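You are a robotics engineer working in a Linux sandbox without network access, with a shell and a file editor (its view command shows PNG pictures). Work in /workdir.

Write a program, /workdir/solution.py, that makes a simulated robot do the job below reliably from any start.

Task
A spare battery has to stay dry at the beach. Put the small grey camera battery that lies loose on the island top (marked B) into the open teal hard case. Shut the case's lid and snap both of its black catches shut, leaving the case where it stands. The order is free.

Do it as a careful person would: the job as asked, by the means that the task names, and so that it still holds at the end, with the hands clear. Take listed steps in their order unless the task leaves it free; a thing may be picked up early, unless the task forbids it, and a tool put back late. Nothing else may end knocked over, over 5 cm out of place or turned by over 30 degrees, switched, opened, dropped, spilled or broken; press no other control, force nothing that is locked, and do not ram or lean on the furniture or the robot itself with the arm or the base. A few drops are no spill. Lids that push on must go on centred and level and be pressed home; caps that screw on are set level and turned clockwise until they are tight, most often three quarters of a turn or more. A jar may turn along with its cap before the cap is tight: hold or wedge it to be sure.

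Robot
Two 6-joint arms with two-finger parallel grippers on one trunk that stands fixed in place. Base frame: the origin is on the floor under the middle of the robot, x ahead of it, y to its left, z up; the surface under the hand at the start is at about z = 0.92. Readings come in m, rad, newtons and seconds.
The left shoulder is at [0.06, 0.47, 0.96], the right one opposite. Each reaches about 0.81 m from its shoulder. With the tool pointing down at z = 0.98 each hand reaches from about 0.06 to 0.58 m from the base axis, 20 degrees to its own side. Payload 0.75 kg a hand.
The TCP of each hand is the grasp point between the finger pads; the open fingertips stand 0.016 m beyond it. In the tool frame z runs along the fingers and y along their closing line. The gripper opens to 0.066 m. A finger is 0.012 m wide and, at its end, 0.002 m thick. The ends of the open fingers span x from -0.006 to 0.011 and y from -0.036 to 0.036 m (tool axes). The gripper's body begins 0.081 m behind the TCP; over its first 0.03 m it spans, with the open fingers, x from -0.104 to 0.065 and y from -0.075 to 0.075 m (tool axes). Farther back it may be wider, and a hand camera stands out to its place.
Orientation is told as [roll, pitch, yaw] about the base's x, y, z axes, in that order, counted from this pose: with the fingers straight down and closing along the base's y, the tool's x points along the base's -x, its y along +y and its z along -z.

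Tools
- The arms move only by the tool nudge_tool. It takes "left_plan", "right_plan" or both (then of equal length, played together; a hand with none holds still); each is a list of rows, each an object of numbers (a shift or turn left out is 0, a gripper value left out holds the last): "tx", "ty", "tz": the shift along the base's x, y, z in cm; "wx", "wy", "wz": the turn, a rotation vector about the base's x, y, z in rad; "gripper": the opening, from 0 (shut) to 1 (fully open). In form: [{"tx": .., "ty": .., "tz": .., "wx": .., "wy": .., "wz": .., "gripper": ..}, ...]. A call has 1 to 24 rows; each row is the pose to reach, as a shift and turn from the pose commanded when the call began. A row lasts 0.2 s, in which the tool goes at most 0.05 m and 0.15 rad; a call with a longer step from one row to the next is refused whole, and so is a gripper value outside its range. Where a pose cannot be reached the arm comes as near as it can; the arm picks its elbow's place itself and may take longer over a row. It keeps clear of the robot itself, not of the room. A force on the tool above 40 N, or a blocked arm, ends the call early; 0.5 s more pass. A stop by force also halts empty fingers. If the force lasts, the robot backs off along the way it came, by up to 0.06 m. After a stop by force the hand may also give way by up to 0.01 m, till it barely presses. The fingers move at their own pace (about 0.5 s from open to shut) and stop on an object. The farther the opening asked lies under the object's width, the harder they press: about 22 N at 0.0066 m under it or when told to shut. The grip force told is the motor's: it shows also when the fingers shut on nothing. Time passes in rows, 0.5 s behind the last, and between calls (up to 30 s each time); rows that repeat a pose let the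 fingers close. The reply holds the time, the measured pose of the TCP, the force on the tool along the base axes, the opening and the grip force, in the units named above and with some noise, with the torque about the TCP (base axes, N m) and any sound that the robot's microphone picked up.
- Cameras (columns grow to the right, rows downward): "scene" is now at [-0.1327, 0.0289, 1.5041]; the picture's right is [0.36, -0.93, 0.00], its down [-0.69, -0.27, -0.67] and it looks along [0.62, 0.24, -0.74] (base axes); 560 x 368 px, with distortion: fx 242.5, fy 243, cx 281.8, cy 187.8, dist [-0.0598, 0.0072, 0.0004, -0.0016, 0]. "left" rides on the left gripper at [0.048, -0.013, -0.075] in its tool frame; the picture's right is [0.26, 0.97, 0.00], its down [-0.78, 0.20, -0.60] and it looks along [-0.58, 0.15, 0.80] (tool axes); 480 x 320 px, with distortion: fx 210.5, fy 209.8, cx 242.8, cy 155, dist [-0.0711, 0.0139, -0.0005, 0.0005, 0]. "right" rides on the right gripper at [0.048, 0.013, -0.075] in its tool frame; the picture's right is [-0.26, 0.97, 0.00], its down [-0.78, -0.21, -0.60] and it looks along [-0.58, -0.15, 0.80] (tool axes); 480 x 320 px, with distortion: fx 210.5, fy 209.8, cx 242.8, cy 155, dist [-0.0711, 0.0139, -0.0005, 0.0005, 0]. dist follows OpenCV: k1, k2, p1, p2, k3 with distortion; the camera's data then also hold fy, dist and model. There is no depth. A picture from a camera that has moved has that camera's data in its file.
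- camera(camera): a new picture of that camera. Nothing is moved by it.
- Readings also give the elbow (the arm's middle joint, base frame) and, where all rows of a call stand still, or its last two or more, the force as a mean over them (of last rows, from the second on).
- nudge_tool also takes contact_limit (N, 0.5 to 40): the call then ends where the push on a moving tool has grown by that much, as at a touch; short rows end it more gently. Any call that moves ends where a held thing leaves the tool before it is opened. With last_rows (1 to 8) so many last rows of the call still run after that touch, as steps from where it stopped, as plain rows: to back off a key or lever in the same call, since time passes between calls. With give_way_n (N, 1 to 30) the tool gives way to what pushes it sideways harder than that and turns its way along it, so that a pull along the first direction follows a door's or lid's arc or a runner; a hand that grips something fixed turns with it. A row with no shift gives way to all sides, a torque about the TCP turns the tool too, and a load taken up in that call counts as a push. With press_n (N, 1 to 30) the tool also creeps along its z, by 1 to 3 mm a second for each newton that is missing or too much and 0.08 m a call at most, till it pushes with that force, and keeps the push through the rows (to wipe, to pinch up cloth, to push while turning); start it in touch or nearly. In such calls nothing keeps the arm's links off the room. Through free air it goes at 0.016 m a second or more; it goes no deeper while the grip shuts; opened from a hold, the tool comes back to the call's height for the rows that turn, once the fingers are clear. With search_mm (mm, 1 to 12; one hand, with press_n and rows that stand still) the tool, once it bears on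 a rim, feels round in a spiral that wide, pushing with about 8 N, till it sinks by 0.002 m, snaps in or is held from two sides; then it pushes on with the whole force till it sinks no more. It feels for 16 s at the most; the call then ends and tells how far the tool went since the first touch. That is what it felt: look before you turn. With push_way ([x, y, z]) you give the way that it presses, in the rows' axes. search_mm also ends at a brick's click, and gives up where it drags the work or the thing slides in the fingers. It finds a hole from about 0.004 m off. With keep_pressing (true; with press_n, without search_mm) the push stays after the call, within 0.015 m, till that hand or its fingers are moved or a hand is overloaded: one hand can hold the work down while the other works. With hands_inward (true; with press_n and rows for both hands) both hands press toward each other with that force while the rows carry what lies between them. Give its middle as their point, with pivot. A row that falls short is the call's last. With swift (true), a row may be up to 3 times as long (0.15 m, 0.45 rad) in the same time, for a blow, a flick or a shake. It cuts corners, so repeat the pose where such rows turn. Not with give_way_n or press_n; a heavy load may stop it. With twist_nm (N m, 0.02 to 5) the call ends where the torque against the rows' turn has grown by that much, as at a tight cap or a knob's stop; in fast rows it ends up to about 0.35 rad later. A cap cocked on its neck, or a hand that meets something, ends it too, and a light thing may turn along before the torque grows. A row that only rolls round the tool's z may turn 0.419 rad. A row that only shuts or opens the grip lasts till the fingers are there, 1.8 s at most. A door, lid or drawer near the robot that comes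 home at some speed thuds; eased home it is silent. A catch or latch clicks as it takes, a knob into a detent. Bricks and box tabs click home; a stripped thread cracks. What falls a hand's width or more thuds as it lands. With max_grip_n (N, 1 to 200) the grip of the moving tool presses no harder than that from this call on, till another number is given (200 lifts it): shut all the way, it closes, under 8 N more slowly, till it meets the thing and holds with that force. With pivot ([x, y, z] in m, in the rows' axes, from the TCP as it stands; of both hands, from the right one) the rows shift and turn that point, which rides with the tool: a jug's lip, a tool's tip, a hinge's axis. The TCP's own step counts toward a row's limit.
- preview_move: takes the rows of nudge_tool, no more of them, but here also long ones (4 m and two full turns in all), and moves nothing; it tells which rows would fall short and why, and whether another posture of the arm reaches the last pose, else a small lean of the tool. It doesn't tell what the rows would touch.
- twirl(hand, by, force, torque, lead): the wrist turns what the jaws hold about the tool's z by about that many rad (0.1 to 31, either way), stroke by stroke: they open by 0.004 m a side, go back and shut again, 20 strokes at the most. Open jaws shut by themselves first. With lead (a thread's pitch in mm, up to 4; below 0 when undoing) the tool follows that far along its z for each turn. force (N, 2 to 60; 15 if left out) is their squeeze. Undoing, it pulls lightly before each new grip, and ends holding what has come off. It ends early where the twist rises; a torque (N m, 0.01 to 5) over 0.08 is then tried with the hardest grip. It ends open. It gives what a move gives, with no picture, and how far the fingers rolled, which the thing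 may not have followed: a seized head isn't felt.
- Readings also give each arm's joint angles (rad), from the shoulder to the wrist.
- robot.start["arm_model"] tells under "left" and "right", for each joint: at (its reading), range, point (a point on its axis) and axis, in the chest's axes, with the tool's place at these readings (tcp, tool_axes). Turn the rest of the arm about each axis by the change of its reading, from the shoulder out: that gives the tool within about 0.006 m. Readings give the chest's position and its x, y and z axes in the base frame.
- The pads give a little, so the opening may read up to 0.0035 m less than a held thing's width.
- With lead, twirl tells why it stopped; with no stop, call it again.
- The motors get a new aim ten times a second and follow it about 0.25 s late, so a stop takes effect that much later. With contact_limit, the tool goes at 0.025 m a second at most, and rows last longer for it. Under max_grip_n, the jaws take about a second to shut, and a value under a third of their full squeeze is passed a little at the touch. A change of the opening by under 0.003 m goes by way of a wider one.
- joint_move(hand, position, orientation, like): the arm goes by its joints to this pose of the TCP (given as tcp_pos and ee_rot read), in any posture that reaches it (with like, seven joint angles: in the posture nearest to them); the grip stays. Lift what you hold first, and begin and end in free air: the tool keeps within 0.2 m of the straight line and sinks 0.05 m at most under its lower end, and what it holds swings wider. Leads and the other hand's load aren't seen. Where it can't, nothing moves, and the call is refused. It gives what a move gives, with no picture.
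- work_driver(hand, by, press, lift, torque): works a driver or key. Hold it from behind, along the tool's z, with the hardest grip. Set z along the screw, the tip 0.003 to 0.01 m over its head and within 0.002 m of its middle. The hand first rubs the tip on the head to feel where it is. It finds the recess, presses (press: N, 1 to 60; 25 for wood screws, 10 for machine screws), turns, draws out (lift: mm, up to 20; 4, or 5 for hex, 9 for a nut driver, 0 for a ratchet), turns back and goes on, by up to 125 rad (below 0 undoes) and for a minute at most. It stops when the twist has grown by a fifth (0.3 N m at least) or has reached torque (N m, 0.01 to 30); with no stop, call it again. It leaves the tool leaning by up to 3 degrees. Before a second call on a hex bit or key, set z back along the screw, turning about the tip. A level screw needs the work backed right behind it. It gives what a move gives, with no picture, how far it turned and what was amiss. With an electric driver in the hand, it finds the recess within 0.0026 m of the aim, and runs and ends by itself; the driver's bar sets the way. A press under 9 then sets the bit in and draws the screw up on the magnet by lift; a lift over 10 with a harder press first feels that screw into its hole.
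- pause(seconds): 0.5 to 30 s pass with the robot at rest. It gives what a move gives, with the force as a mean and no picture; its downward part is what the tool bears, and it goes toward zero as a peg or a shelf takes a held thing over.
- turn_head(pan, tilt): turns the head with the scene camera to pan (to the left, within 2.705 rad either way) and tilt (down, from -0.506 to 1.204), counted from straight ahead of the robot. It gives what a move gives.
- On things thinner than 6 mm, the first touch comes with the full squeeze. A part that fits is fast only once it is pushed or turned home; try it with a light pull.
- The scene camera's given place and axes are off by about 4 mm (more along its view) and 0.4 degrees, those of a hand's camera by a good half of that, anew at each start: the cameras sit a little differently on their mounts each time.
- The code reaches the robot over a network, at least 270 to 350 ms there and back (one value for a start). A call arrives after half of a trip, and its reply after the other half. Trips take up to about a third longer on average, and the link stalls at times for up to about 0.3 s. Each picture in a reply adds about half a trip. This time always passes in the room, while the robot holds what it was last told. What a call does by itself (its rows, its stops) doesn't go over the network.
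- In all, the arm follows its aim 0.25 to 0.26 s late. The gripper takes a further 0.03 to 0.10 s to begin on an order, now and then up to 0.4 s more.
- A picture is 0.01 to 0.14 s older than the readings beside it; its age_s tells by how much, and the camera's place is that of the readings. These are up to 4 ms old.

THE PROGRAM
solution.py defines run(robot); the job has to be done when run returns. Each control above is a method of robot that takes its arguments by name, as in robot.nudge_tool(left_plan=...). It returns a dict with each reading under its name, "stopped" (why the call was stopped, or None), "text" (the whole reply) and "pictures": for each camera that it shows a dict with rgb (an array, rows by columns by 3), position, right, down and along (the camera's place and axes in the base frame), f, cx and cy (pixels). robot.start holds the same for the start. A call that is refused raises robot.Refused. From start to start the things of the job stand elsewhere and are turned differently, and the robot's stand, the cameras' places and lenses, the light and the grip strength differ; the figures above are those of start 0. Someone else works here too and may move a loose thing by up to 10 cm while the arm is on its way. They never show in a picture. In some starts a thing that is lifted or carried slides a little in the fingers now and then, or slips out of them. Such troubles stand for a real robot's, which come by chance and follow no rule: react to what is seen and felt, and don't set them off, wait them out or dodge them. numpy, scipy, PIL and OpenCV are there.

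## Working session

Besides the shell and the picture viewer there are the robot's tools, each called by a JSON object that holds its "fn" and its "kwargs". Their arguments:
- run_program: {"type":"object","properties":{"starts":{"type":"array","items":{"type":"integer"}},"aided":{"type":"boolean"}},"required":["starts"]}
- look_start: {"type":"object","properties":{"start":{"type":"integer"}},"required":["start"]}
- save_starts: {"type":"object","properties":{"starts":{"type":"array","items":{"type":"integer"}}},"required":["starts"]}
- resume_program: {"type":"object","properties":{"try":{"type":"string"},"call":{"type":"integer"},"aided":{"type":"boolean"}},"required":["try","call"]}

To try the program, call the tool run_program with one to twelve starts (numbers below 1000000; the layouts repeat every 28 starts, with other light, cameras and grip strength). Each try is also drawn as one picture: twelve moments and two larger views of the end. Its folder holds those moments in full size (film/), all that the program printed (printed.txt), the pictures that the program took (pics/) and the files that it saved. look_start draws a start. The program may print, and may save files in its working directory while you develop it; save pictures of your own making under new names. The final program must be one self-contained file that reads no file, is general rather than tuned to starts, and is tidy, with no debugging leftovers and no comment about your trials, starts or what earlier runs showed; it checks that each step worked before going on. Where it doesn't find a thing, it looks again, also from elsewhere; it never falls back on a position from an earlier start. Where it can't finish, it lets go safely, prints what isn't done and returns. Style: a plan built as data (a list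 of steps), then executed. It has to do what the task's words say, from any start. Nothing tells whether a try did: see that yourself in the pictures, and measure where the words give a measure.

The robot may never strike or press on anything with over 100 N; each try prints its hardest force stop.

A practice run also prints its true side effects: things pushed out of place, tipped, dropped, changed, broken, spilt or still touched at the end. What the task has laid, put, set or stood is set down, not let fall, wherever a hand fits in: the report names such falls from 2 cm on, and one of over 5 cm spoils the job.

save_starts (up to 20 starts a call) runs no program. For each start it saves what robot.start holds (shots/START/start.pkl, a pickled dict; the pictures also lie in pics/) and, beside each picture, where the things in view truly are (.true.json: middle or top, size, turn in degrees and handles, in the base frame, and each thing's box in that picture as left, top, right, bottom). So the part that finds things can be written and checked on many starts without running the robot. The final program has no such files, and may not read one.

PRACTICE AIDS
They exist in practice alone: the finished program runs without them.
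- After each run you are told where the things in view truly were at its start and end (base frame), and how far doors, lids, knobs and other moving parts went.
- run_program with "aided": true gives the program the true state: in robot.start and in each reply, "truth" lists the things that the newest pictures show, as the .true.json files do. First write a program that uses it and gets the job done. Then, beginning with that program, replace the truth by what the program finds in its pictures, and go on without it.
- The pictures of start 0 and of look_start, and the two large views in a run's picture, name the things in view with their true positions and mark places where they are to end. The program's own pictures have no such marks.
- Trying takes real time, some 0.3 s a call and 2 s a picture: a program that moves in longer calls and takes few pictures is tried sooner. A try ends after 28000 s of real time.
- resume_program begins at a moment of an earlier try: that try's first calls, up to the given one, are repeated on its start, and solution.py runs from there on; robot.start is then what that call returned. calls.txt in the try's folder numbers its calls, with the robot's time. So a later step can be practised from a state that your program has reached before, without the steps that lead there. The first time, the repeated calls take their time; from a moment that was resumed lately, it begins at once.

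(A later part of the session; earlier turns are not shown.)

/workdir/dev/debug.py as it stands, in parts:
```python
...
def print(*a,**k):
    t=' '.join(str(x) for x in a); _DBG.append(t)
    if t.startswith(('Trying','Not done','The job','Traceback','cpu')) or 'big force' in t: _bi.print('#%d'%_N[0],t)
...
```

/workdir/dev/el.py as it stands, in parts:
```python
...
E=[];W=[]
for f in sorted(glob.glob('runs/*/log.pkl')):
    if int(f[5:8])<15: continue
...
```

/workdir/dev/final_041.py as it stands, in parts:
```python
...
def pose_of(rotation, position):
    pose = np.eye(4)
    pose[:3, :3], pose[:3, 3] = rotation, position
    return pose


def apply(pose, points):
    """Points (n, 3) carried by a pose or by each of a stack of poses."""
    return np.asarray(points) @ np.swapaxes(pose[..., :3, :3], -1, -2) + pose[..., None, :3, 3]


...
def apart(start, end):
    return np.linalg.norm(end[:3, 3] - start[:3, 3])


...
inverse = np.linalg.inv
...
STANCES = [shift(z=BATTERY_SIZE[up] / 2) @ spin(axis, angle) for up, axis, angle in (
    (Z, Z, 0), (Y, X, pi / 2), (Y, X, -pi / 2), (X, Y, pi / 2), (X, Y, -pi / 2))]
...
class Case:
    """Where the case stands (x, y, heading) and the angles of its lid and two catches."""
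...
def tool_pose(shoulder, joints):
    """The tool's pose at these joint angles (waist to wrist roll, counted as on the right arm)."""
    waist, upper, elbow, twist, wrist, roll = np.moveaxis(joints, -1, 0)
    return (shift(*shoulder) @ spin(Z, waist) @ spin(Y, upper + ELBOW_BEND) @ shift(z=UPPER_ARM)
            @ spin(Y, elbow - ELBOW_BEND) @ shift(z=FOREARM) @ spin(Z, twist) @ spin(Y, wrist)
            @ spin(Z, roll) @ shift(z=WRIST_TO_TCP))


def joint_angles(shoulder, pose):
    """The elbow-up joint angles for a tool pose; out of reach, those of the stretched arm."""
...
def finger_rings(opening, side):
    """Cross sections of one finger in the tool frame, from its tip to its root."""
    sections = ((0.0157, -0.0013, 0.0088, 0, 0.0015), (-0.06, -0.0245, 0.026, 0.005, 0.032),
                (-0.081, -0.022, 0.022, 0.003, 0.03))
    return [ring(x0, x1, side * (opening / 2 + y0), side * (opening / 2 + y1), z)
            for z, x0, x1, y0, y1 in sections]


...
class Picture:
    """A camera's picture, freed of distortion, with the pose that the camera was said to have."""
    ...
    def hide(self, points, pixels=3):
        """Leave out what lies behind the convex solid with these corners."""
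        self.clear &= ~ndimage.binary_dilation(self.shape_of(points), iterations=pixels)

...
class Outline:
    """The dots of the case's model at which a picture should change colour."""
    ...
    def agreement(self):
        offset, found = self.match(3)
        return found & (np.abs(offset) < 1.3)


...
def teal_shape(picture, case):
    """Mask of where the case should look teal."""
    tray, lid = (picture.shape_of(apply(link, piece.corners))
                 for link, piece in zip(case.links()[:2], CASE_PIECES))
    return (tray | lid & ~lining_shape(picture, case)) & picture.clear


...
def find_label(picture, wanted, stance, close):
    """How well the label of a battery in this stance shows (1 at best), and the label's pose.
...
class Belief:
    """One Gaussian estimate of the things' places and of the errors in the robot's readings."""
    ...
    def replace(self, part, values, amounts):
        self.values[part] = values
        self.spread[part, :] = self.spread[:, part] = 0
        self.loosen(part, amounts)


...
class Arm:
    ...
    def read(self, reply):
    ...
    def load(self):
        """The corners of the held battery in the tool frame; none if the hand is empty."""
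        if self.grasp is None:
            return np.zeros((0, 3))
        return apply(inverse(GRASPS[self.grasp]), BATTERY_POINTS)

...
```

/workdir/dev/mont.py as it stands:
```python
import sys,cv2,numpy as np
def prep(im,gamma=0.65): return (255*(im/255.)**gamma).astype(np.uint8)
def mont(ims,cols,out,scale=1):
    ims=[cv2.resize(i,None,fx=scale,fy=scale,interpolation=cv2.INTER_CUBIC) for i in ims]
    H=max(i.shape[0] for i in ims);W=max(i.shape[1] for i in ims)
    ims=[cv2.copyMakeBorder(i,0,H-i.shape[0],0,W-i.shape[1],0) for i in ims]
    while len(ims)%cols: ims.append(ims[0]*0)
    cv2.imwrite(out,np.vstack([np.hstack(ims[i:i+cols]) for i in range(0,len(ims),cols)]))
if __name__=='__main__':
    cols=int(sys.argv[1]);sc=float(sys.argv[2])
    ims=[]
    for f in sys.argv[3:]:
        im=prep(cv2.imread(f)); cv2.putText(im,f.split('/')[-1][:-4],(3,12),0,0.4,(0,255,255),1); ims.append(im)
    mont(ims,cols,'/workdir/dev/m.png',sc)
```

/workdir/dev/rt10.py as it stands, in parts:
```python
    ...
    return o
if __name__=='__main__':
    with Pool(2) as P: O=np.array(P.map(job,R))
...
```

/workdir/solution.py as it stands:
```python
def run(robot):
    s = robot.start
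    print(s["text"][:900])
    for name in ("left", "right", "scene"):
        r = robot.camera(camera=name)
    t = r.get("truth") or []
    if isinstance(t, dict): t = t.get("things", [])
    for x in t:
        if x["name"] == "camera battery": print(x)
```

```bash
cd /workdir && cp dev/final_041.py solution.py; cat dev/src/c_vision.py
```

```text
# ---------------------------------------------------------------------------- pictures

class Picture:
    """A camera's picture, freed of distortion, with the pose that the camera was said to have."""

    def __init__(self, data):
        height, width = data["rgb"].shape[:2]
        lens = np.array([[data["f"], 0, data["cx"]], [0, data.get("fy", data["f"]), data["cy"]],
                         [0, 0, 1]])
        self.f, self.middle = 0.96 * data["f"], np.array([data["cx"], data["cy"]])
        pinhole = np.array([[self.f, 0, data["cx"]], [0, self.f, data["cy"]], [0, 0, 1]])
        maps = cv2.initUndistortRectifyMap(lens, np.array(data.get("dist", np.zeros(5)), float),
                                           None, pinhole, (width, height), cv2.CV_32FC1)
        self.rgb = cv2.remap(np.ascontiguousarray(data["rgb"]), *maps, cv2.INTER_CUBIC,
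                             borderMode=cv2.BORDER_REPLICATE).astype(np.float32)
        self.clear = ((maps[0] > 1) & (maps[0] < width - 2)
                      & (maps[1] > 1) & (maps[1] < height - 2))
        axes = np.array([data["right"], data["down"], data["along"]]).T
        self.pose = pose_of(Rotation.from_matrix(axes).as_matrix(), data["position"])

        red, green, blue = np.moveaxis(self.rgb, -1, 0)
        self.grey = (red + green + blue) / 3
        total = 3 * self.grey + 30
        self.cyan = np.minimum(green, blue) - red
        self.cool = (blue - red) / total
        self.blue = np.minimum(blue - green, blue - red) / total
        self.teal = (self.cyan / total > 0.03) & (self.blue < 0.04 + 0.3 * self.cyan / total)

    def project(self, points, pose=None):
        """Pixels of points, as seen from the camera's pose or from the given ones."""
        local = apply(inverse(self.pose if pose is None else pose), points)
        return self.middle + self.f * local[..., :2] / np.maximum(local[..., 2:], 1e-3)

    def rays(self, pixels):
        local = np.c_[(np.atleast_2d(pixels) - self.middle) / self.f, np.ones(np.size(pixels) // 2)]
        return local @ self.pose[:3, :3].T

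    def on_level(self, pixels, height):
        """Where the rays through pixels meet a level plane."""
        rays = self.rays(pixels)
        reach = (height - self.pose[2, 3]) / np.minimum(rays[:, 2:], -1e-3)
        return self.pose[:3, 3] + reach * rays

    def shape_of(self, points):
        """Mask of the convex solid with these corners."""
        mask = np.zeros(self.grey.shape, np.uint8)
        corners = np.clip(self.project(points), -4000, 4000)
        cv2.fillConvexPoly(mask, cv2.convexHull(np.round(corners * 8).astype(np.int32)), 1, shift=3)
        return mask > 0

    def hide(self, points, pixels=3):
        """Leave out what lies behind the convex solid with these corners."""
        self.clear &= ~ndimage.binary_dilation(self.shape_of(points), iterations=pixels)

    def shows(self, pixels):
        return sample(self.clear.astype(np.float32), pixels, "constant") > 0.99


def sample(image, pixels, mode="nearest"):
    return ndimage.map_coordinates(image, [pixels[..., 1], pixels[..., 0]], order=1, mode=mode)


def find_edges(image, pixels, normals, reach):
    """The steepest fall of the image along each normal: its offset in pixels, and its size."""
    steps = np.arange(-reach - 1, reach + 1.01, 0.5)
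    profile = sample(image, pixels[:, None] + steps[:, None] * normals[:, None])
    fall = profile[:, :-4] - profile[:, 4:]
    peak = (fall * (1 - 0.4 * np.abs(steps[2:-2]) / reach)).argmax(axis=1)
    inner = np.clip(peak, 1, fall.shape[1] - 2)
    before, top, after = (fall[np.arange(len(fall)), inner + k] for k in (-1, 0, 1))
    fine = np.clip(0.25 * (before - after) / np.minimum(before - 2 * top + after, -1e-6), -.5, .5)
    return steps[inner + 2] + fine, np.where(peak == inner, top, 0.0)


def solve(misfit, values, prior, spread, noise):
    """Values that make the misfits small without straying from a prior, and their covariance."""
    errors, change, weight_of_prior = misfit(values), np.zeros(len(values)), inverse(spread)
    slopes = np.stack([(misfit(values + step) - errors) / 1e-5
                       for step in 1e-5 * np.eye(len(values))], axis=1)
    for _ in range(8):
        weights = min(1.0, 40 / len(errors)) / (noise ** 2 + (errors + slopes @ change) ** 2)
        covariance = inverse(weight_of_prior + slopes.T @ (weights[:, None] * slopes))
        change = -covariance @ (slopes.T @ (weights * errors) + weight_of_prior @ (values - prior))
    return values + change, covariance


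def moved(values):
    """Pose of a small shift (first three values) and turn (last three)."""
    return pose_of(Rotation.from_rotvec(values[3:]).as_matrix(), values[:3])


def camera_on_hand(pictures, nominal):
    """Where a hand camera really sits, from the edges of the open fingers in its pictures."""
    along = np.linspace(0.1, 0.9, 12)[:, None]
    dots, ways, inward = [], [], []
    for side in (1, -1):
        chain = np.array([(-0.0153, 0.0033, -0.03), (-0.0013, 0, 0.0157), (0.0088, 0, 0.0157),
                          (0.0088, 0.001, 0.0157), (0.0185, 0.0192, -0.03)])
        chain = (chain + [0, FULL_OPENING / 2, 0]) * [1, side, 1]
        for a, b in zip(chain[[0, 1, 3]], chain[[1, 2, 4]]):
            dots.append(a + along * (b - a))
            ways.append(np.tile(unit(b - a), (len(along), 1)))
            inward.append(np.tile(chain.mean(axis=0), (len(along), 1)))
    dots, ways, inward = np.vstack(dots), np.vstack(ways), np.vstack(inward)
    lens, dark = pictures[0], -np.mean([np.log(p.grey + 10) for p in pictures], axis=0)
    values, spread = np.zeros(6), np.diag(np.r_[0.002, 0.002, 0.003, 0.002, 0.002, 0.003] ** 2)
    for reach in (16, 10, 6, 4, 3, 2):
        camera = nominal @ moved(values)
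        pixels = lens.project(dots, camera)
        normals = unit(lens.project(dots + 1e-4 * ways, camera) - pixels)[:, ::-1] * [1, -1]
        normals *= np.sign(np.sum(normals * (pixels - lens.project(inward, camera)), 1))[:, None]
        offset, fall = find_edges(dark, pixels, normals, reach)
        seen, found = fall > 0.1, pixels + offset[:, None] * normals
        if seen.mean() < 0.5:
            return nominal
        values, _ = solve(lambda v: np.sum((lens.project(dots, nominal @ moved(v)) - found)
                                           * normals, axis=1)[seen],
                          values, np.zeros(6), spread, reach / 6)
    return nominal @ moved(values)


# ---------------------------------------------------------------------------- seeing the case

DOT_LINK = np.concatenate([[piece.link] * len(piece.dots) for piece in CASE_PIECES])
DOTS = np.vstack([piece.dots for piece in CASE_PIECES])
DOT_WAYS = np.vstack([piece.ways for piece in CASE_PIECES])


def case_dots(case, which, nudge=0.0):
    links = np.array(case.links())[DOT_LINK[which]]
    local = DOTS[which] + nudge * DOT_WAYS[which]
    return np.einsum("nij,nj->ni", links[:, :3, :3], local) + links[:, :3, 3]


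def cast(case, eye, rays):
    """Colour and distance of what each ray meets first on the case."""
    links = case.links()
    reach = np.array([piece.first_hit(apply(inverse(links[piece.link]), [eye])[0],
                                      rays @ links[piece.link][:3, :3]) for piece in CASE_PIECES])
    colours = np.array([piece.colour for piece in CASE_PIECES])[reach.argmin(axis=0)]
    return np.where(np.isfinite(reach.min(axis=0)), colours, NOTHING), reach.min(axis=0)


class Outline:
    """The dots of the case's model at which a picture should change colour."""

    def __init__(self, picture, case, links=(TRAY, LID) + CATCHES):
        which, eye = np.flatnonzero(np.isin(DOT_LINK, links)), picture.pose[:3, 3]
        which = which[picture.shows(picture.project(case_dots(case, which)))]
        dots, ahead = case_dots(case, which), case_dots(case, which, 1e-4)
        distance, rays = np.linalg.norm(dots - eye, axis=1), unit(dots - eye)
        across = unit(np.cross(rays, ahead - dots))
        sides = [cast(case, eye, rays + across * pixels / picture.f)
                 for pixels in (0.02, -0.02, 1.5, -1.5)]
        (one, reach_one), (other, reach_other), (far_one, _), (far_other, _) = sides
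        keep = ((one != other) & (one == far_one) & (other == far_other)
                & (np.abs(np.minimum(reach_one, reach_other) - distance) < 0.0015))
        self.is_teal = ((one == TEAL) | (other == TEAL))[keep]
        outward = np.where(other[keep] == np.where(self.is_teal, TEAL, BLACK), 1, -1)
        self.picture, self.which, self.pixels = picture, which[keep], picture.project(dots[keep])
        normals = unit(picture.project(ahead[keep]) - self.pixels)[:, ::-1] * [1, -1]
        sideways = picture.project((dots + 1e-4 * across)[keep]) - self.pixels
        self.normals = normals * (outward * np.sign(np.sum(normals * sideways, axis=1)))[:, None]

    def match(self, reach):
        """How far off the picture's edges lie from the dots, and at which dots there is one."""
        teal = find_edges(self.picture.cyan, self.pixels, self.normals, reach)
        black = find_edges(-self.picture.grey, self.pixels, self.normals, reach)
        found = np.where(self.is_teal, teal[1] > 4, black[1] > 8)
        return np.where(self.is_teal, teal[0], black[0]), found

    def agreement(self):
        offset, found = self.match(3)
        return found & (np.abs(offset) < 1.3)


def lining_shape(picture, case):
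    """Mask of where the black lining of the lid should show."""
    lid = case.links()[LID]
    faces_camera = apply(inverse(lid), [picture.pose[:3, 3]])[0, Z] < 0
    return picture.shape_of(apply(lid, CASE_PIECES[2].corners)) & picture.clear & faces_camera


def teal_shape(picture, case):
    """Mask of where the case should look teal."""
    tray, lid = (picture.shape_of(apply(link, piece.corners))
                 for link, piece in zip(case.links()[:2], CASE_PIECES))
    return (tray | lid & ~lining_shape(picture, case)) & picture.clear


def teal_patch(picture):
    """The largest patch of teal that lies over the part of the table within reach."""
    labels, count = ndimage.label(ndimage.binary_dilation(picture.teal, iterations=3))
    best = np.zeros_like(picture.teal)
    for label in 1 + np.argsort(-np.bincount(labels.ravel(), minlength=count + 1)[1:])[:6]:
        patch = picture.teal & picture.clear & (labels == label)
        if patch.sum() > max(150, best.sum()):
            x, y, _ = picture.on_level(np.argwhere(patch).mean(axis=0)[::-1], TABLE + 0.05)[0]
            if 0.1 < x < 0.9 and abs(y) < 0.5:
                best = patch
    return best


def rough_cases(picture, headings, lid_angles, catch_angles):
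    """Stands of the case, best first, at which its model covers the picture's teal patch."""
    patch = teal_patch(picture)
    if not patch.any():
        return []
    middle = picture.on_level(np.argwhere(patch).mean(axis=0)[::-1], TABLE + 0.05)[0, :2]
    black, scored = picture.grey < 0.55 * np.median(picture.grey[patch]), []
    for heading, lid in product(headings, lid_angles):
        case = Case(np.r_[middle, heading, lid, catch_angles])
        for _ in range(2):
            drawn = cv2.moments(teal_shape(picture, case).astype(np.uint8), True)
            pixel = np.array([drawn["m10"], drawn["m01"]]) / max(drawn["m00"], 1)
            case.values[:2] += middle - picture.on_level(pixel, TABLE + 0.05)[0, :2]
        teal, lining = teal_shape(picture, case), lining_shape(picture, case)
        borne_out = np.count_nonzero(teal & picture.teal | lining & black)
        scored.append((borne_out / np.count_nonzero(teal | lining | patch), case))
    return [case for _, case in sorted(scored, key=lambda pair: -pair[0])]


def teal_offset(picture, case, reach):
    """The shift in pixels that lays the case's model best on the picture's teal."""
    seen = np.where(picture.clear, picture.teal - 0.5, 0).astype(np.float32)
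    drawn = teal_shape(picture, case).astype(np.float32)
    score = cv2.matchTemplate(np.pad(seen, reach), drawn, cv2.TM_CCORR)
    rows, columns = np.indices(score.shape) - reach
    score -= 0.05 * drawn.sum() * (rows ** 2 + columns ** 2) / reach ** 2
    return np.array(cv2.minMaxLoc(score)[3], float) - reach


def fit_case(picture, prior, spread, reaches):
    """Fit the case's six values, and the later ones that place the camera, to a picture.

    Returns the share of the outline that the picture bears out, the values and their covariance.
    """
    values, covariance = prior, spread
    for count, reach in enumerate(reaches):
        picture.pose = picture.pose_at(values)
        case = Case(values[:6])
        outline = Outline(picture, case)
        offset, found = outline.match(reach)
        if count == 0:
            offset, found = outline.normals @ teal_offset(picture, case, reach), outline.is_teal
        elif reach > 3:
            found &= outline.is_teal
        if found.sum() < 25:
            return 0.0, prior, spread
        which, normals = outline.which[found], outline.normals[found]
        edges = outline.pixels[found] + offset[found, None] * normals

        def misfit(v):
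            pixels = picture.project(case_dots(Case(v[:6]), which), picture.pose_at(v))
            return np.sum((pixels - edges) * normals, axis=1)

        values, covariance = solve(misfit, values, prior, spread, max(0.4, reach / 6))
    picture.pose = picture.pose_at(values)
    outline = Outline(picture, Case(values[:6]))
    if outline.is_teal.sum() < 20:
        return 0.0, prior, spread
    agreement = outline.agreement()
    return max(agreement.mean(), agreement[outline.is_teal].mean()), values, covariance


def catch_angle(picture, case, link):
    """The angle at which a catch's outline agrees best with the picture; None if it is unclear."""
    angles = degrees_from(0, 80, 2.5)
    agreements = [Outline(picture, case.with_angle(link, angle), [link]).agreement()
                  for angle in angles]
    best = np.argmax([np.sum(agreement - 0.4) for agreement in agreements])
    return angles[best] if agreements[best].sum() >= max(8, 0.4 * len(agreements[best])) else None


# ---------------------------------------------------------------------------- seeing the battery

@cache
def label_pattern(blur):
    """Points on and around the battery's label, with how blue and how bright each should look."""
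    y, x = np.mgrid[-28:28.1:0.5, -36:36.1:0.5]

    def patch(x0, x1, y0, y1):
        return 1.0 * ((x >= x0) & (x <= x1) & (y >= y0) & (y <= y1))

    letter = patch(-25, -17.5, -4, 5)
    cool = 0.3 * patch(-25, 25, -17, 17) + 0.7 * patch(-25, -16, -17, 17) - 0.5 * letter
    bright = (letter + 0.6 * patch(-13, 19, 8, 12.5) + 0.35 * patch(-13, 22, -0.5, 2.3)
              + 0.35 * patch(-13, 20, -9.5, -6.7))
    step = max(2, int(1.5e3 * blur))
    points = 1e-3 * np.stack([x, y, 0 * x], axis=-1)[::step, ::step].reshape(-1, 3)
    return points, *(ndimage.gaussian_filter(image, 2e3 * blur)[::step, ::step].ravel()
                     for image in (cool, bright, bright[::-1]))


def likeness(seen, pattern, trend):
    """Correlation of sampled values with a pattern, after a smooth trend is taken from both."""
    basis = np.linalg.qr(trend)[0]
    seen, pattern = (values - values @ basis @ basis.T for values in (seen, pattern))
    return unit(seen) @ unit(pattern)


def label_score(picture, spot):
    """A function that tells how well the picture shows the label at poses near a spot.

    Both large faces of the battery bear the label, one of them mirrored.
    """
    sight = picture.pose[:3, 3] - spot
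    points, cool, *prints = label_pattern(round(max(0.0009, np.linalg.norm(sight) / picture.f), 4))
    face = (np.abs(points[:, X]) < 0.0235) & (np.abs(points[:, Y]) < 0.0155)
    plane = np.c_[np.ones(len(points)), points[:, :2]]

    def score(poses):
        pixels = picture.project(apply(poses, points))
        grey = sample(picture.grey, pixels[..., face, :])
        match = (0.6 * likeness(sample(picture.cool, pixels), cool, plane[:, :1])
                 + 0.4 * np.maximum(*(likeness(grey, text[face], plane[face]) for text in prints)))
        return match * np.clip(4 * poses[..., :3, Z] @ unit(sight), 0, 1)
    return score


def peaks(picture, image, least):
    """Pixels, strongest first, at which an image stands out from its surroundings."""
    image = ndimage.gaussian_filter(image, 1.0)
    found = ((image == ndimage.maximum_filter(image, 7)) & picture.clear
             & (image > ndimage.uniform_filter(image, 31) + least))
    return np.argwhere(found)[np.argsort(-image[found])][:, ::-1]


def glints(picture):
    """Places on the table, brightest first, where glare may hide the battery's label."""
    spots = picture.on_level(peaks(picture, picture.rgb.min(axis=-1), 50), TABLE + BATTERY_SIZE[Z])
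    return [(x, y, TABLE) for x, y, _ in spots if 0.27 < x < 0.6 and abs(y) < 0.35]


def find_label(picture, wanted, stance, close):
    """How well the label of a battery in this stance shows (1 at best), and the label's pose.

    Only places for which wanted(point) holds are tried. From close by, the label's distance is
    taken from its size in the picture, else from the table's height.
    """
    pixels = [pixel for pixel in peaks(picture, picture.blue, 0.02)
              if wanted(picture.on_level(pixel, TABLE + BATTERY_SIZE[Z])[0])]
    heading, aside = grid(degrees_from(0, 350, 10), np.linspace(-0.012, 0.012, 7))
    labels = spin(Z, heading) @ stance @ LABEL
    bands = (labels @ shift(-0.0205, aside))[:, :3, 3]
    guesses, found = [], [(0.0, None)]
    for pixel in pixels[:10 if close else 30]:
        spots = picture.on_level(pixel, TABLE + bands[:, 2:])
        score, poses = label_score(picture, spots[0]), shift(*(spots - bands).T) @ labels
        scores = score(poses)
        guesses.append((scores.max(), poses[scores.argmax()], score))
    for _, guess, score in sorted(guesses, key=lambda guess: -guess[0])[:3]:
        ray = unit(guess[:3, 3] - picture.pose[:3, 3])

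        def label(x, y, turn, depth=0.0):
            return pose_of(spin(Z, turn / 30)[:3, :3] @ guess[:3, :3],
                           guess[:3, 3] + [x / 1e3, y / 1e3, 0] + ray * depth / 3e2)

        simplex = 2 * np.eye(4 + close, 3 + close, -1)
        result = minimize(lambda v: 0.002 * np.sum(v[3:] ** 2) - score(label(*v)), simplex[0],
                          method="Nelder-Mead",
                          options={"initial_simplex": simplex, "xatol": 0.05, "fatol": 1e-4})
        found.append((-result.fun, label(*result.x)))
    return max(found, key=lambda pair: pair[0])


def shows_in_tray(picture, case):
    """Whether something of the battery's size that is not teal shows inside the tray."""
    mouth = picture.shape_of(apply(case.pose, ring(-0.055, 0.055, -0.09, 0.09, 0.05)))
    lid = case.links()[LID]
    if apply(inverse(lid), [picture.pose[:3, 3]])[0, Z] > 0:
        mouth &= ~picture.shape_of(apply(lid, CASE_PIECES[1].corners))
    labels = ndimage.label(ndimage.binary_opening(mouth & picture.clear & ~picture.teal))[0]
    largest = np.bincount(labels.ravel(), minlength=2)[1:].max()
    area = largest * (apart(picture.pose, case.pose) / picture.f) ** 2
    return 0.3 < area / (BATTERY_SIZE[X] * BATTERY_SIZE[Y]) < 3


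def bare_spots(picture, battery):
    """Places on the table that look like the top round the battery, with room on all sides."""
    cell = 0.005
    x, y = np.mgrid[0.15:0.8:cell, -0.45:0.45:cell]
    points = np.stack([x, y, np.full_like(x, TABLE)], axis=-1)
    pixels = picture.project(points.reshape(-1, 3)).reshape(x.shape + (2,))
    red, green, blue = (sample(picture.rgb[..., k], pixels) for k in range(3))
    total, distance = red + green + blue + 30, np.hypot(x - battery[X], y - battery[Y])
    bare = picture.shows(pixels)
    around = bare & (distance > 0.06) & (distance < 0.15)
    for look, tolerance in (((red - green) / total, 0.07), (np.log(total), 0.6)):
        bare = bare & (np.abs(look - np.median(look[around])) < tolerance)
    labels = ndimage.label(ndimage.binary_opening(bare | (distance < 0.06), iterations=2))[0]
    room = cell * ndimage.distance_transform_edt(labels == labels.flat[distance.argmin()])
    return points[::4, ::4][room[::4, ::4] > 0.04]
```

```bash
cd /workdir && P=runs/044_start19605/pics; ls $P | grep png | tr '\n' ' '; python3 dev/mont.py 4 0.9 $(ls $P/*.png | sed -n 7,26p)
```

```text
000_left.png 000_right.png 000_scene.png 006_left.png 007_right.png 009_scene.png 013_left.png 016_left.png 023_right.png 026_right.png 033_left.png 036_left.png 043_right.png 045_right.png 052_left.png 055_left.png 061_scene.png 065_left.png 072_right.png 074_right.png 077_right.png 080_right.png 086_scene.png 089_left.png 095_right.png 098_right.png 101_right.png 121_scene.png 126_left.png 129_left.png 140_left.png 153_left.png 158_scene.png 161_right.png 169_scene.png 172_left.png 175_left.png 187_left.png 189_left.png 194_left.png 205_left.png 208_left.png 211_left.png 223_left.png 226_left.png 230_left.png 243_left.png 
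```

View /workdir/dev/m.png

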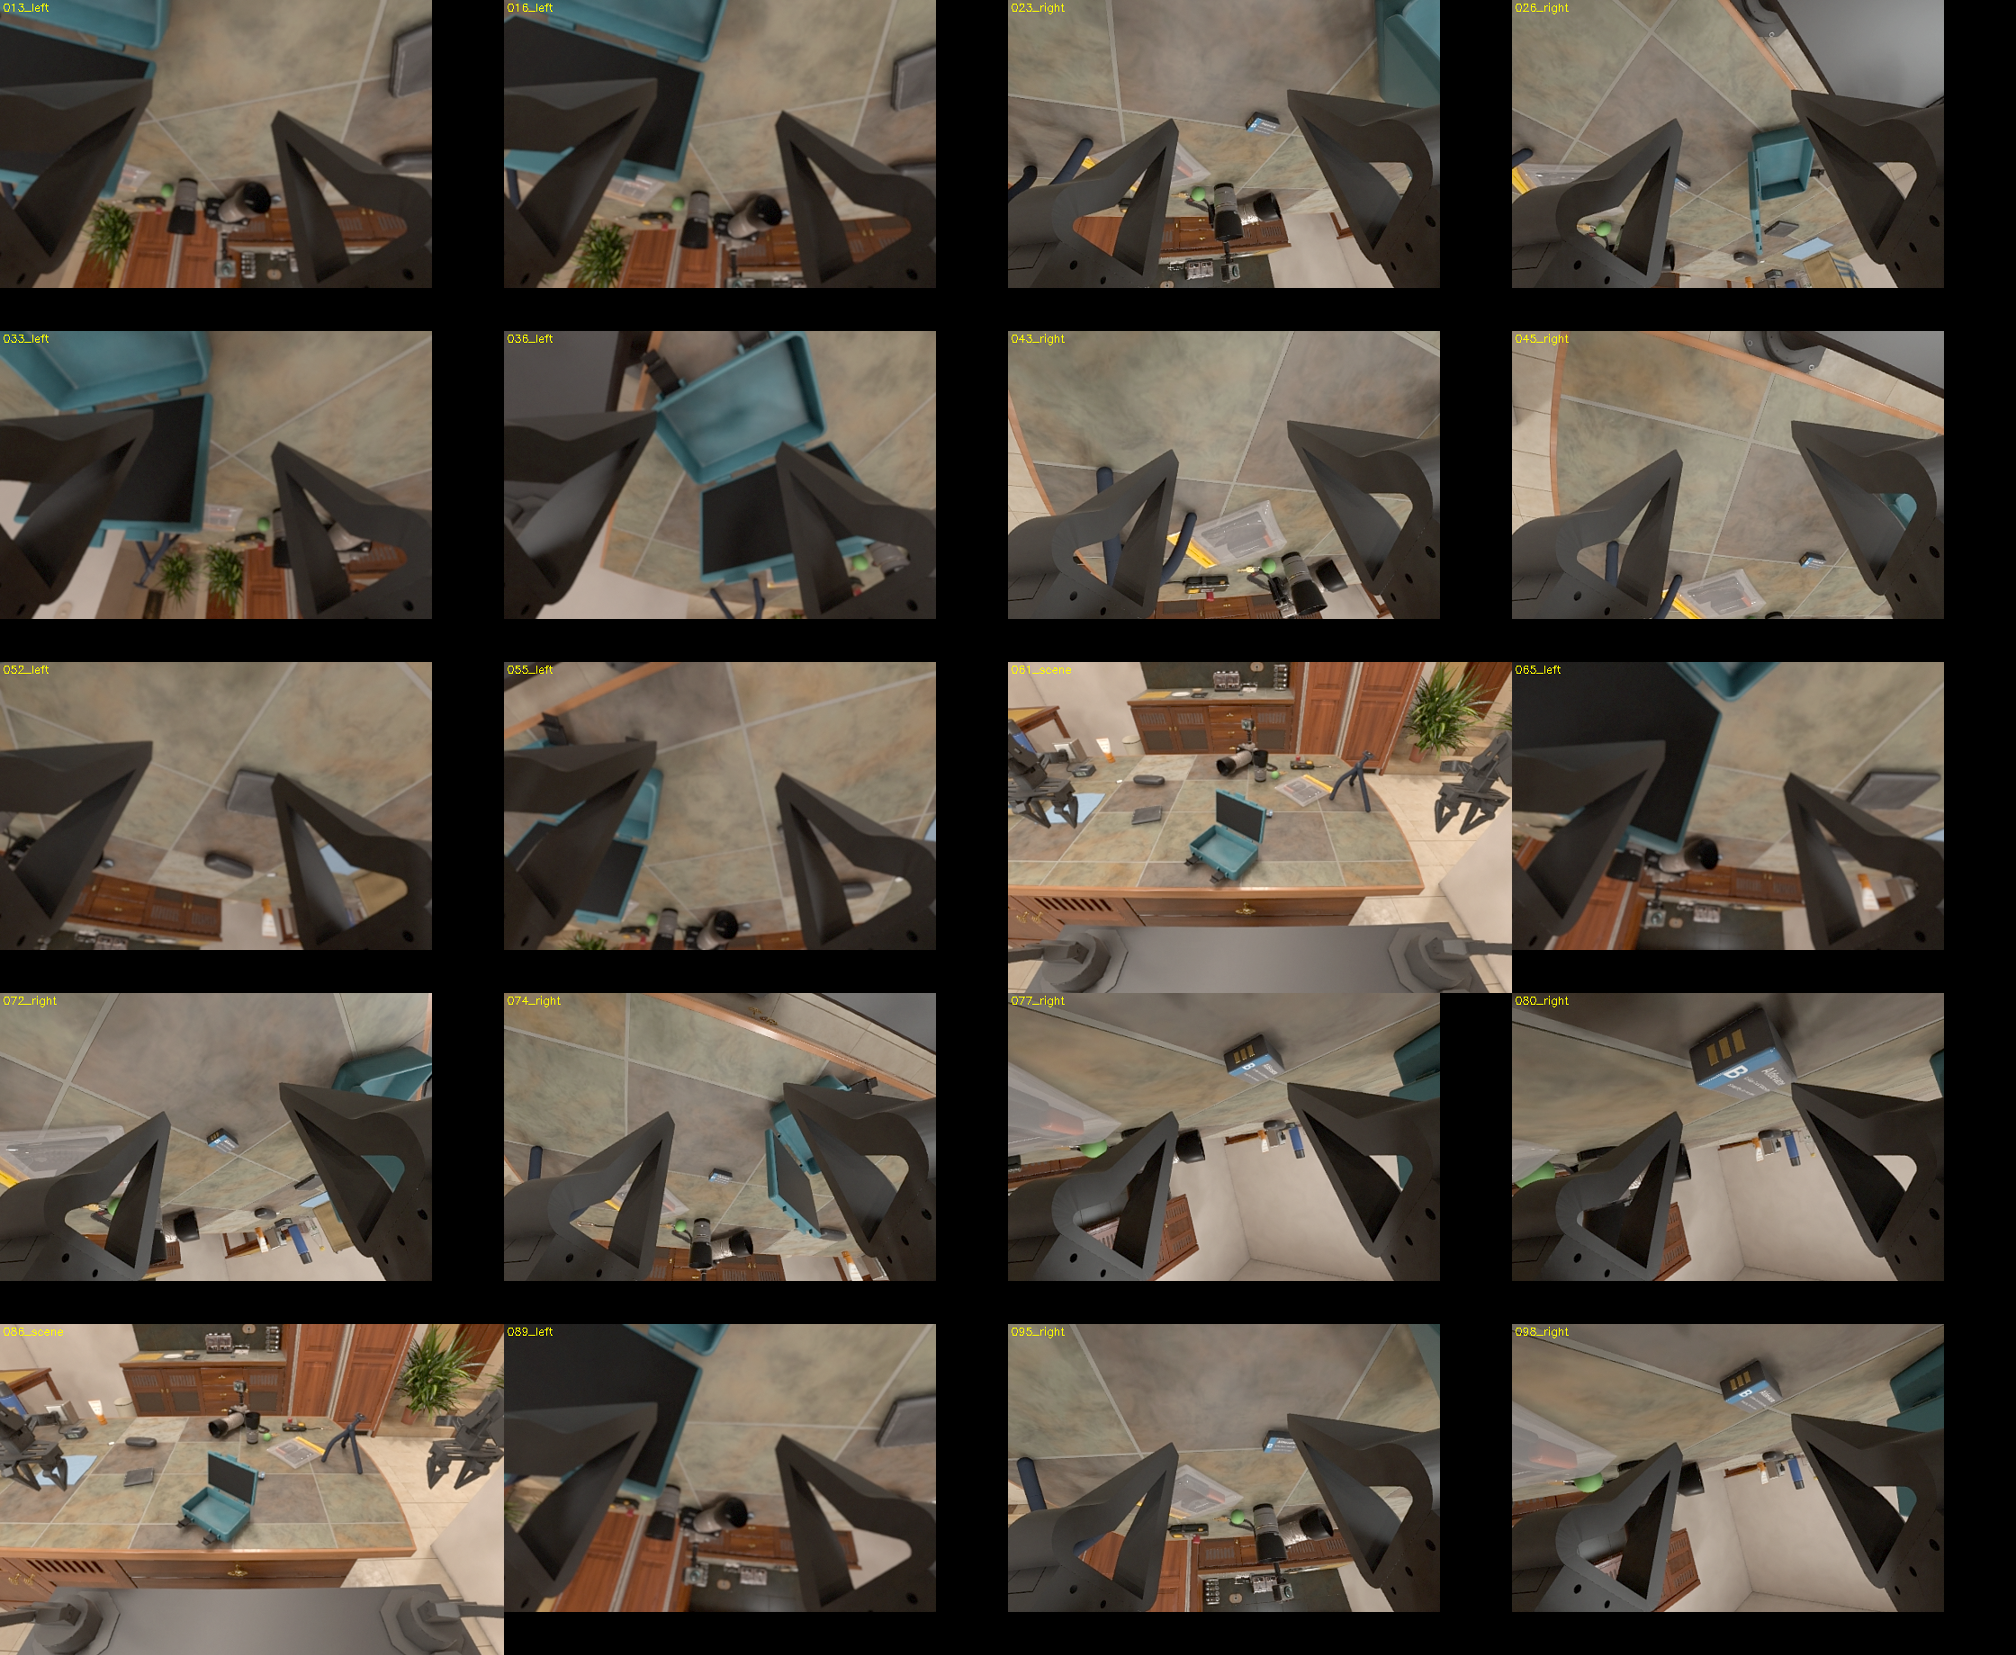

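```bash
cd /workdir && cat > dev/lab5.py <<'E'
import sys,pickle,importlib.util,numpy as np
np.set_printoptions(precision=1,suppress=True,linewidth=200)
spec=importlib.util.spec_from_file_location('S',sys.argv[1]); S=importlib.util.module_from_spec(spec); sys.modules['S']=S; spec.loader.exec_module(S)
L,F=pickle.load(open('runs/044_start19605/log.pkl','rb'))
mounts=F[-1][5]; final=L[-1][4]
sh=np.array([.06,-.47,.96])
st=pickle.load(open('shots/5/start.pkl','rb')) if False else None
byn={n:(name,k,r,b) for n,name,k,r,b in L}
true=np.array([.603,-.029,.938])
for n in (18,20,34,54,56,58,61,74,76,79):
    name,k,r,b=byn[n]; after=byn[n+1][3]
    pic=S.Picture(r['pictures']['right']); said=pic.pose
    turn=S.Rotation.from_euler('xyz',r['right_ee_rot']).as_matrix(); rp=S.pose_of(turn,r['right_tcp_pos'])@S.FINGERS_DOWN
    q=S.joint_angles(sh,rp)
    out=[]
    for tag,v in (('zero',np.zeros(27)),('before',b),('after',after),('at80',byn[81][3]),('final',final)):
        pic.pose=S.tool_pose(sh,q+v[21:27])@mounts[1]
        res=[S.find_label(pic,lambda s:np.linalg.norm(s[:2]-true[:2])<.12,S.STANCES[0],c) for c in (False,True)]
        e=(res[0][1][:3,3]-true)*1e3 if res[0][1] is not None else None
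        out.append('%s %.2f/%.2f %s'%(tag,res[0][0],res[1][0],None if e is None else e[:2].round()))
    print(n,' | '.join(out))
print('final dq',final[21:27]*1e3,'at80',byn[81][3][21:27]*1e3)
E
python3 dev/lab5.py dev/final_041.py
```

```text
Traceback (most recent call last):
  File "/workdir/dev/lab5.py", line 13, in <module>
    turn=S.Rotation.from_euler('xyz',r['right_ee_rot']).as_matrix(); rp=S.pose_of(turn,r['right_tcp_pos'])@S.FINGERS_DOWN
                                     ~^^^^^^^^^^^^^^^^
KeyError: 'right_ee_rot'
```

```bash
cd /workdir && python3 - <<'E'
import re
s=open('dev/lab5.py').read()
s=s.replace("    turn=S.Rotation.from_euler('xyz',r['right_ee_rot'])","    r=byn[n-1][2]; turn=S.Rotation.from_euler('xyz',r['right_ee_rot'])")
open('dev/lab5.py','w').write(s)
E
python3 dev/lab5.py dev/final_041.py
```

```text
18 zero 0.82/0.83 [24. -1.] | before 0.82/0.83 [24. -1.] | after 0.55/0.55 [83. 67.] | at80 0.83/0.84 [9. 1.] | final 0.85/0.85 [ 2. -2.]
20 zero 0.65/0.65 [ 24. -55.] | before 0.49/0.49 [82. -8.] | after 0.49/0.49 [82. -8.] | at80 0.64/0.64 [  0. -33.] | final 0.63/0.63 [-11. -40.]
34 zero 0.81/0.82 [ 32. -25.] | before 0.36/0.36 [-95.  23.] | after 0.36/0.36 [-95.  23.] | at80 0.80/0.81 [12.  7.] | final 0.82/0.82 [ 8. -1.]
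54 zero 0.87/0.87 [  9. -17.] | before 0.61/0.62 [64. 49.] | after 0.64/0.65 [47. 32.] | at80 0.85/0.85 [ 5. -2.] | final 0.86/0.86 [ 1. -6.]
56 zero 0.75/0.75 [ 54. -10.] | before 0.41/0.41 [-64.  91.] | after 0.78/0.78 [18. 14.] | at80 0.80/0.80 [17.  7.] | final 0.82/0.82 [ 1. -0.]
58 zero 0.83/0.84 [-7. -1.] | before 0.53/0.58 [ 7. 46.] | after 0.59/0.65 [ 9. 34.] | at80 0.81/0.82 [5. 2.] | final 0.83/0.83 [ 0. -4.]
61 zero 0.81/0.81 [-7.  6.] | before 0.47/0.47 [10. 20.] | after 0.47/0.47 [10. 20.] | at80 0.69/0.78 [6. 5.] | final 0.81/0.81 [-1. -5.]
74 zero 0.78/0.79 [32.  4.] | before 0.80/0.80 [18. 12.] | after 0.79/0.79 [26.  7.] | at80 0.83/0.83 [12.  2.] | final 0.84/0.84 [ 2. -1.]
76 zero 0.84/0.84 [-7. -1.] | before 0.64/0.71 [10. 23.] | after 0.78/0.82 [7. 6.] | at80 0.81/0.83 [5. 2.] | final 0.84/0.84 [ 1. -3.]
79 zero 0.82/0.83 [-8.  5.] | before 0.65/0.76 [11.  9.] | after 0.73/0.80 [7. 5.] | at80 0.73/0.80 [7. 5.] | final 0.82/0.82 [-1. -4.]
final dq [-31.4   8.8 -10.6  65.1  29.  -66. ] at80 [-30.9  -4.1  -2.9  51.3  22.4 -86.9]
```

```bash
cd /workdir; ls runs/*/log.pkl | wc -l; ls runs/*/log.pkl | cut -d/ -f2 | cut -d_ -f1 | uniq -c | tr '\n' ';'; nproc; cat > dev/dots.py <<'E'
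import sys,pickle,importlib.util,glob,numpy as np
from multiprocessing import Pool
spec=importlib.util.spec_from_file_location('S','dev/final_041.py'); S=importlib.util.module_from_spec(spec); sys.modules['S']=S; spec.loader.exec_module(S)
def one(path):
    out=[]
    try: L,F=pickle.load(open(path,'rb'))
    except Exception: return out
    byn={n:(name,k,r,b) for n,name,k,r,b in L}
    for f in F:
        if len(f)<8: return out
        n,v0,s0,v1,pose,mounts,widths,loads=f
        if n not in byn or byn[n][0]!='camera': continue
        side=byn[n][1]['camera']
        if side=='scene' or np.allclose(v0[6:],v1[6:]): continue
        i=('left','right').index(side)
        pic=S.Picture(byn[n][2]['pictures'][side]); said=pic.pose
        for sd in (1,-1):
            pic.hide(S.apply(said@S.inverse(mounts[i]),np.vstack(S.finger_rings(widths[i],sd)[:2])),5)
        if loads[i] is not None: pic.hide(S.apply(said@S.inverse(mounts[i]),S.apply(loads[i],S.BATTERY_POINTS)),12)
        pic.pose=pose
        case=S.Case(v1[:6]); o=S.Outline(pic,case); a=o.agreement()
        part=S.Belief.JOINTS[side]; fin=L[-1][4][part]
        shape=S.teal_shape(pic,case); iou=(shape&pic.teal).sum()/max((shape|pic.teal&pic.clear).sum(),1)
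        out.append((path.split('/')[1],n,side,int(o.is_teal.sum()),int((a&o.is_teal).sum()),float(a.mean()),float(np.abs(v1[part]-fin)[:3].max()*1e3),float(np.abs(v1[part]-fin)[3:].max()*1e3),S.apart(pose,case.pose),iou,loads[i] is not None))
    return out
if __name__=='__main__':
    with Pool(4) as p: R=sum(p.map(one,sorted(glob.glob('runs/*/log.pkl'))),[])
    pickle.dump(R,open('/tmp/dots.pkl','wb'))
    print(len(R)); R.sort(key=lambda r:r[4])
    for r in R[:45]: print('%s #%d %s dots %d agree %d mean %.2f dq %.0f %.0f dist %.2f iou %.2f load %s'%r)
    print('worst dq'); R.sort(key=lambda r:-r[6])
    for r in R[:14]: print('%s #%d %s dots %d agree %d mean %.2f dq %.0f %.0f dist %.2f iou %.2f load %s'%r)
E
time python3 dev/dots.py
```

```text
62
      1 004;      1 005;      1 006;      1 007;      1 008;      1 009;      1 011;      1 012;      1 013;      6 014;      8 015;      8 016;      7 017;      5 019;      6 021;      5 022;      1 026;      1 027;      2 033;      1 034;      1 037;      2 044;2
688
044_start19605 #74 right dots 28 agree 28 mean 1.00 dq 27 27 dist 0.35 iou 0.00 load False
022_start20 #42 right dots 30 agree 30 mean 1.00 dq 6 16 dist 0.46 iou 0.93 load False
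015_start0 #120 left dots 45 agree 32 mean 0.39 dq 0 0 dist 0.19 iou 0.89 load False
017_start25 #22 left dots 47 agree 39 mean 0.83 dq 6 19 dist 0.16 iou 0.99 load True
015_start3 #21 right dots 40 agree 40 mean 1.00 dq 7 27 dist 0.16 iou 0.99 load True
017_start26 #115 left dots 53 agree 40 mean 0.81 dq 4 13 dist 0.15 iou 0.70 load False
044_start19600 #123 left dots 53 agree 40 mean 0.44 dq 0 0 dist 0.19 iou 0.88 load False
016_start12 #94 right dots 61 agree 41 mean 0.80 dq 1 7 dist 0.17 iou 0.87 load False
014_start3 #22 right dots 43 agree 43 mean 1.00 dq 9 31 dist 0.16 iou 0.99 load True
015_start0 #103 left dots 45 agree 43 mean 0.98 dq 2 9 dist 0.19 iou 0.74 load False
014_start4 #42 left dots 48 agree 44 mean 0.92 dq 5 15 dist 0.31 iou 0.93 load False
017_start24 #122 right dots 51 agree 44 mean 0.82 dq 6 31 dist 0.15 iou 0.59 load False
022_start20 #37 left dots 49 agree 46 mean 0.97 dq 4 15 dist 0.22 iou 0.93 load False
015_start0 #90 left dots 60 agree 48 mean 0.89 dq 3 9 dist 0.13 iou 0.47 load False
022_start24 #73 left dots 49 agree 49 mean 1.00 dq 1 2 dist 0.18 iou 0.99 load True
044_start19600 #91 left dots 60 agree 49 mean 0.90 dq 2 15 dist 0.14 iou 0.54 load False
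016_start17 #92 left dots 73 agree 51 mean 0.73 dq 3 4 dist 0.21 iou 0.92 load False
017_start25 #41 left dots 53 agree 52 mean 0.98 dq 8 14 dist 0.34 iou 0.57 load False
027_start11205 #16 right dots 53 agree 52 mean 0.98 dq 20 29 dist 0.37 iou 0.96 load False
026_start11205 #16 right dots 53 agree 53 mean 1.00 dq 39 56 dist 0.37 iou 0.96 load False
015_start5 #16 right dots 54 agree 54 mean 1.00 dq 22 29 dist 0.37 iou 0.97 load False
017_start26 #126 left dots 72 agree 54 mean 0.46 dq 4 14 dist 0.20 iou 0.78 load False
014_start3 #121 right dots 74 agree 55 mean 0.47 dq 1 6 dist 0.18 iou 0.70 load False
015_start3 #100 right dots 77 agree 55 mean 0.81 dq 2 2 dist 0.18 iou 0.74 load False
026_start11205 #56 left dots 61 agree 55 mean 0.90 dq 7 6 dist 0.17 iou 0.99 load True
015_start0 #101 left dots 74 agree 56 mean 0.49 dq 2 9 dist 0.18 iou 0.68 load False
017_start24 #106 right dots 77 agree 56 mean 0.80 dq 9 12 dist 0.21 iou 0.90 load False
017_start26 #112 left dots 70 agree 56 mean 0.83 dq 5 13 dist 0.19 iou 0.79 load False
044_start19600 #107 left dots 58 agree 56 mean 0.98 dq 1 10 dist 0.20 iou 0.78 load False
015_start0 #107 left dots 68 agree 58 mean 0.80 dq 0 1 dist 0.13 iou 0.58 load False
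044_start19600 #105 left dots 65 agree 58 mean 0.54 dq 1 14 dist 0.19 iou 0.74 load False
015_start0 #87 left dots 74 agree 60 mean 0.85 dq 1 10 dist 0.18 iou 0.72 load False
017_start24 #119 right dots 76 agree 60 mean 0.84 dq 6 30 dist 0.19 iou 0.66 load False
014_start3 #143 right dots 77 agree 61 mean 0.51 dq 1 6 dist 0.18 iou 0.72 load False
044_start19600 #111 left dots 70 agree 61 mean 0.90 dq 1 2 dist 0.13 iou 0.56 load False
014_start4 #24 left dots 65 agree 62 mean 0.95 dq 4 6 dist 0.18 iou 0.98 load True
014_start3 #99 right dots 78 agree 63 mean 0.87 dq 2 9 dist 0.18 iou 0.78 load False
017_start24 #132 right dots 76 agree 63 mean 0.52 dq 6 38 dist 0.20 iou 0.73 load False
014_start3 #164 right dots 78 agree 64 mean 0.54 dq 0 3 dist 0.18 iou 0.73 load False
033_start3 #98 right dots 78 agree 65 mean 0.88 dq 3 3 dist 0.18 iou 0.74 load False
014_start3 #33 right dots 66 agree 66 mean 0.93 dq 6 10 dist 0.17 iou 0.90 load False
015_start3 #114 right dots 79 agree 66 mean 0.54 dq 2 4 dist 0.23 iou 0.71 load False
017_start22 #132 left dots 72 agree 66 mean 0.95 dq 0 2 dist 0.19 iou 0.95 load False
019_start3 #96 right dots 77 agree 66 mean 0.90 dq 2 5 dist 0.18 iou 0.77 load False
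044_start19600 #88 left dots 71 agree 66 mean 0.91 dq 3 15 dist 0.19 iou 0.74 load False
worst dq
044_start19605 #54 right dots 68 agree 66 mean 0.97 dq 66 81 dist 0.47 iou 0.87 load False
044_start19605 #18 right dots 72 agree 69 mean 0.96 dq 57 105 dist 0.39 iou 0.94 load False
026_start11205 #16 right dots 53 agree 53 mean 1.00 dq 39 56 dist 0.37 iou 0.96 load False
044_start19605 #56 right dots 224 agree 148 mean 0.65 dq 30 9 dist 0.47 iou 0.62 load False
044_start19605 #74 right dots 28 agree 28 mean 1.00 dq 27 27 dist 0.35 iou 0.00 load False
015_start5 #16 right dots 54 agree 54 mean 1.00 dq 22 29 dist 0.37 iou 0.97 load False
017_start21 #47 left dots 127 agree 82 mean 0.65 dq 22 42 dist 0.17 iou 0.96 load True
017_start21 #58 left dots 249 agree 160 mean 0.64 dq 20 37 dist 0.17 iou 0.86 load False
027_start11205 #16 right dots 53 agree 52 mean 0.98 dq 20 29 dist 0.37 iou 0.96 load False
017_start22 #62 left dots 191 agree 148 mean 0.83 dq 19 20 dist 0.18 iou 0.90 load False
017_start22 #51 left dots 164 agree 124 mean 0.78 dq 19 23 dist 0.19 iou 0.95 load True
015_start11 #60 left dots 282 agree 246 mean 0.89 dq 17 7 dist 0.18 iou 0.88 load False
044_start19605 #49 left dots 167 agree 131 mean 0.78 dq 17 24 dist 0.22 iou 0.79 load False
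015_start11 #47 left dots 256 agree 225 mean 0.89 dq 17 5 dist 0.19 iou 0.90 load True
real	0m11.019s
user	0m19.581s
sys	0m0.617s
```

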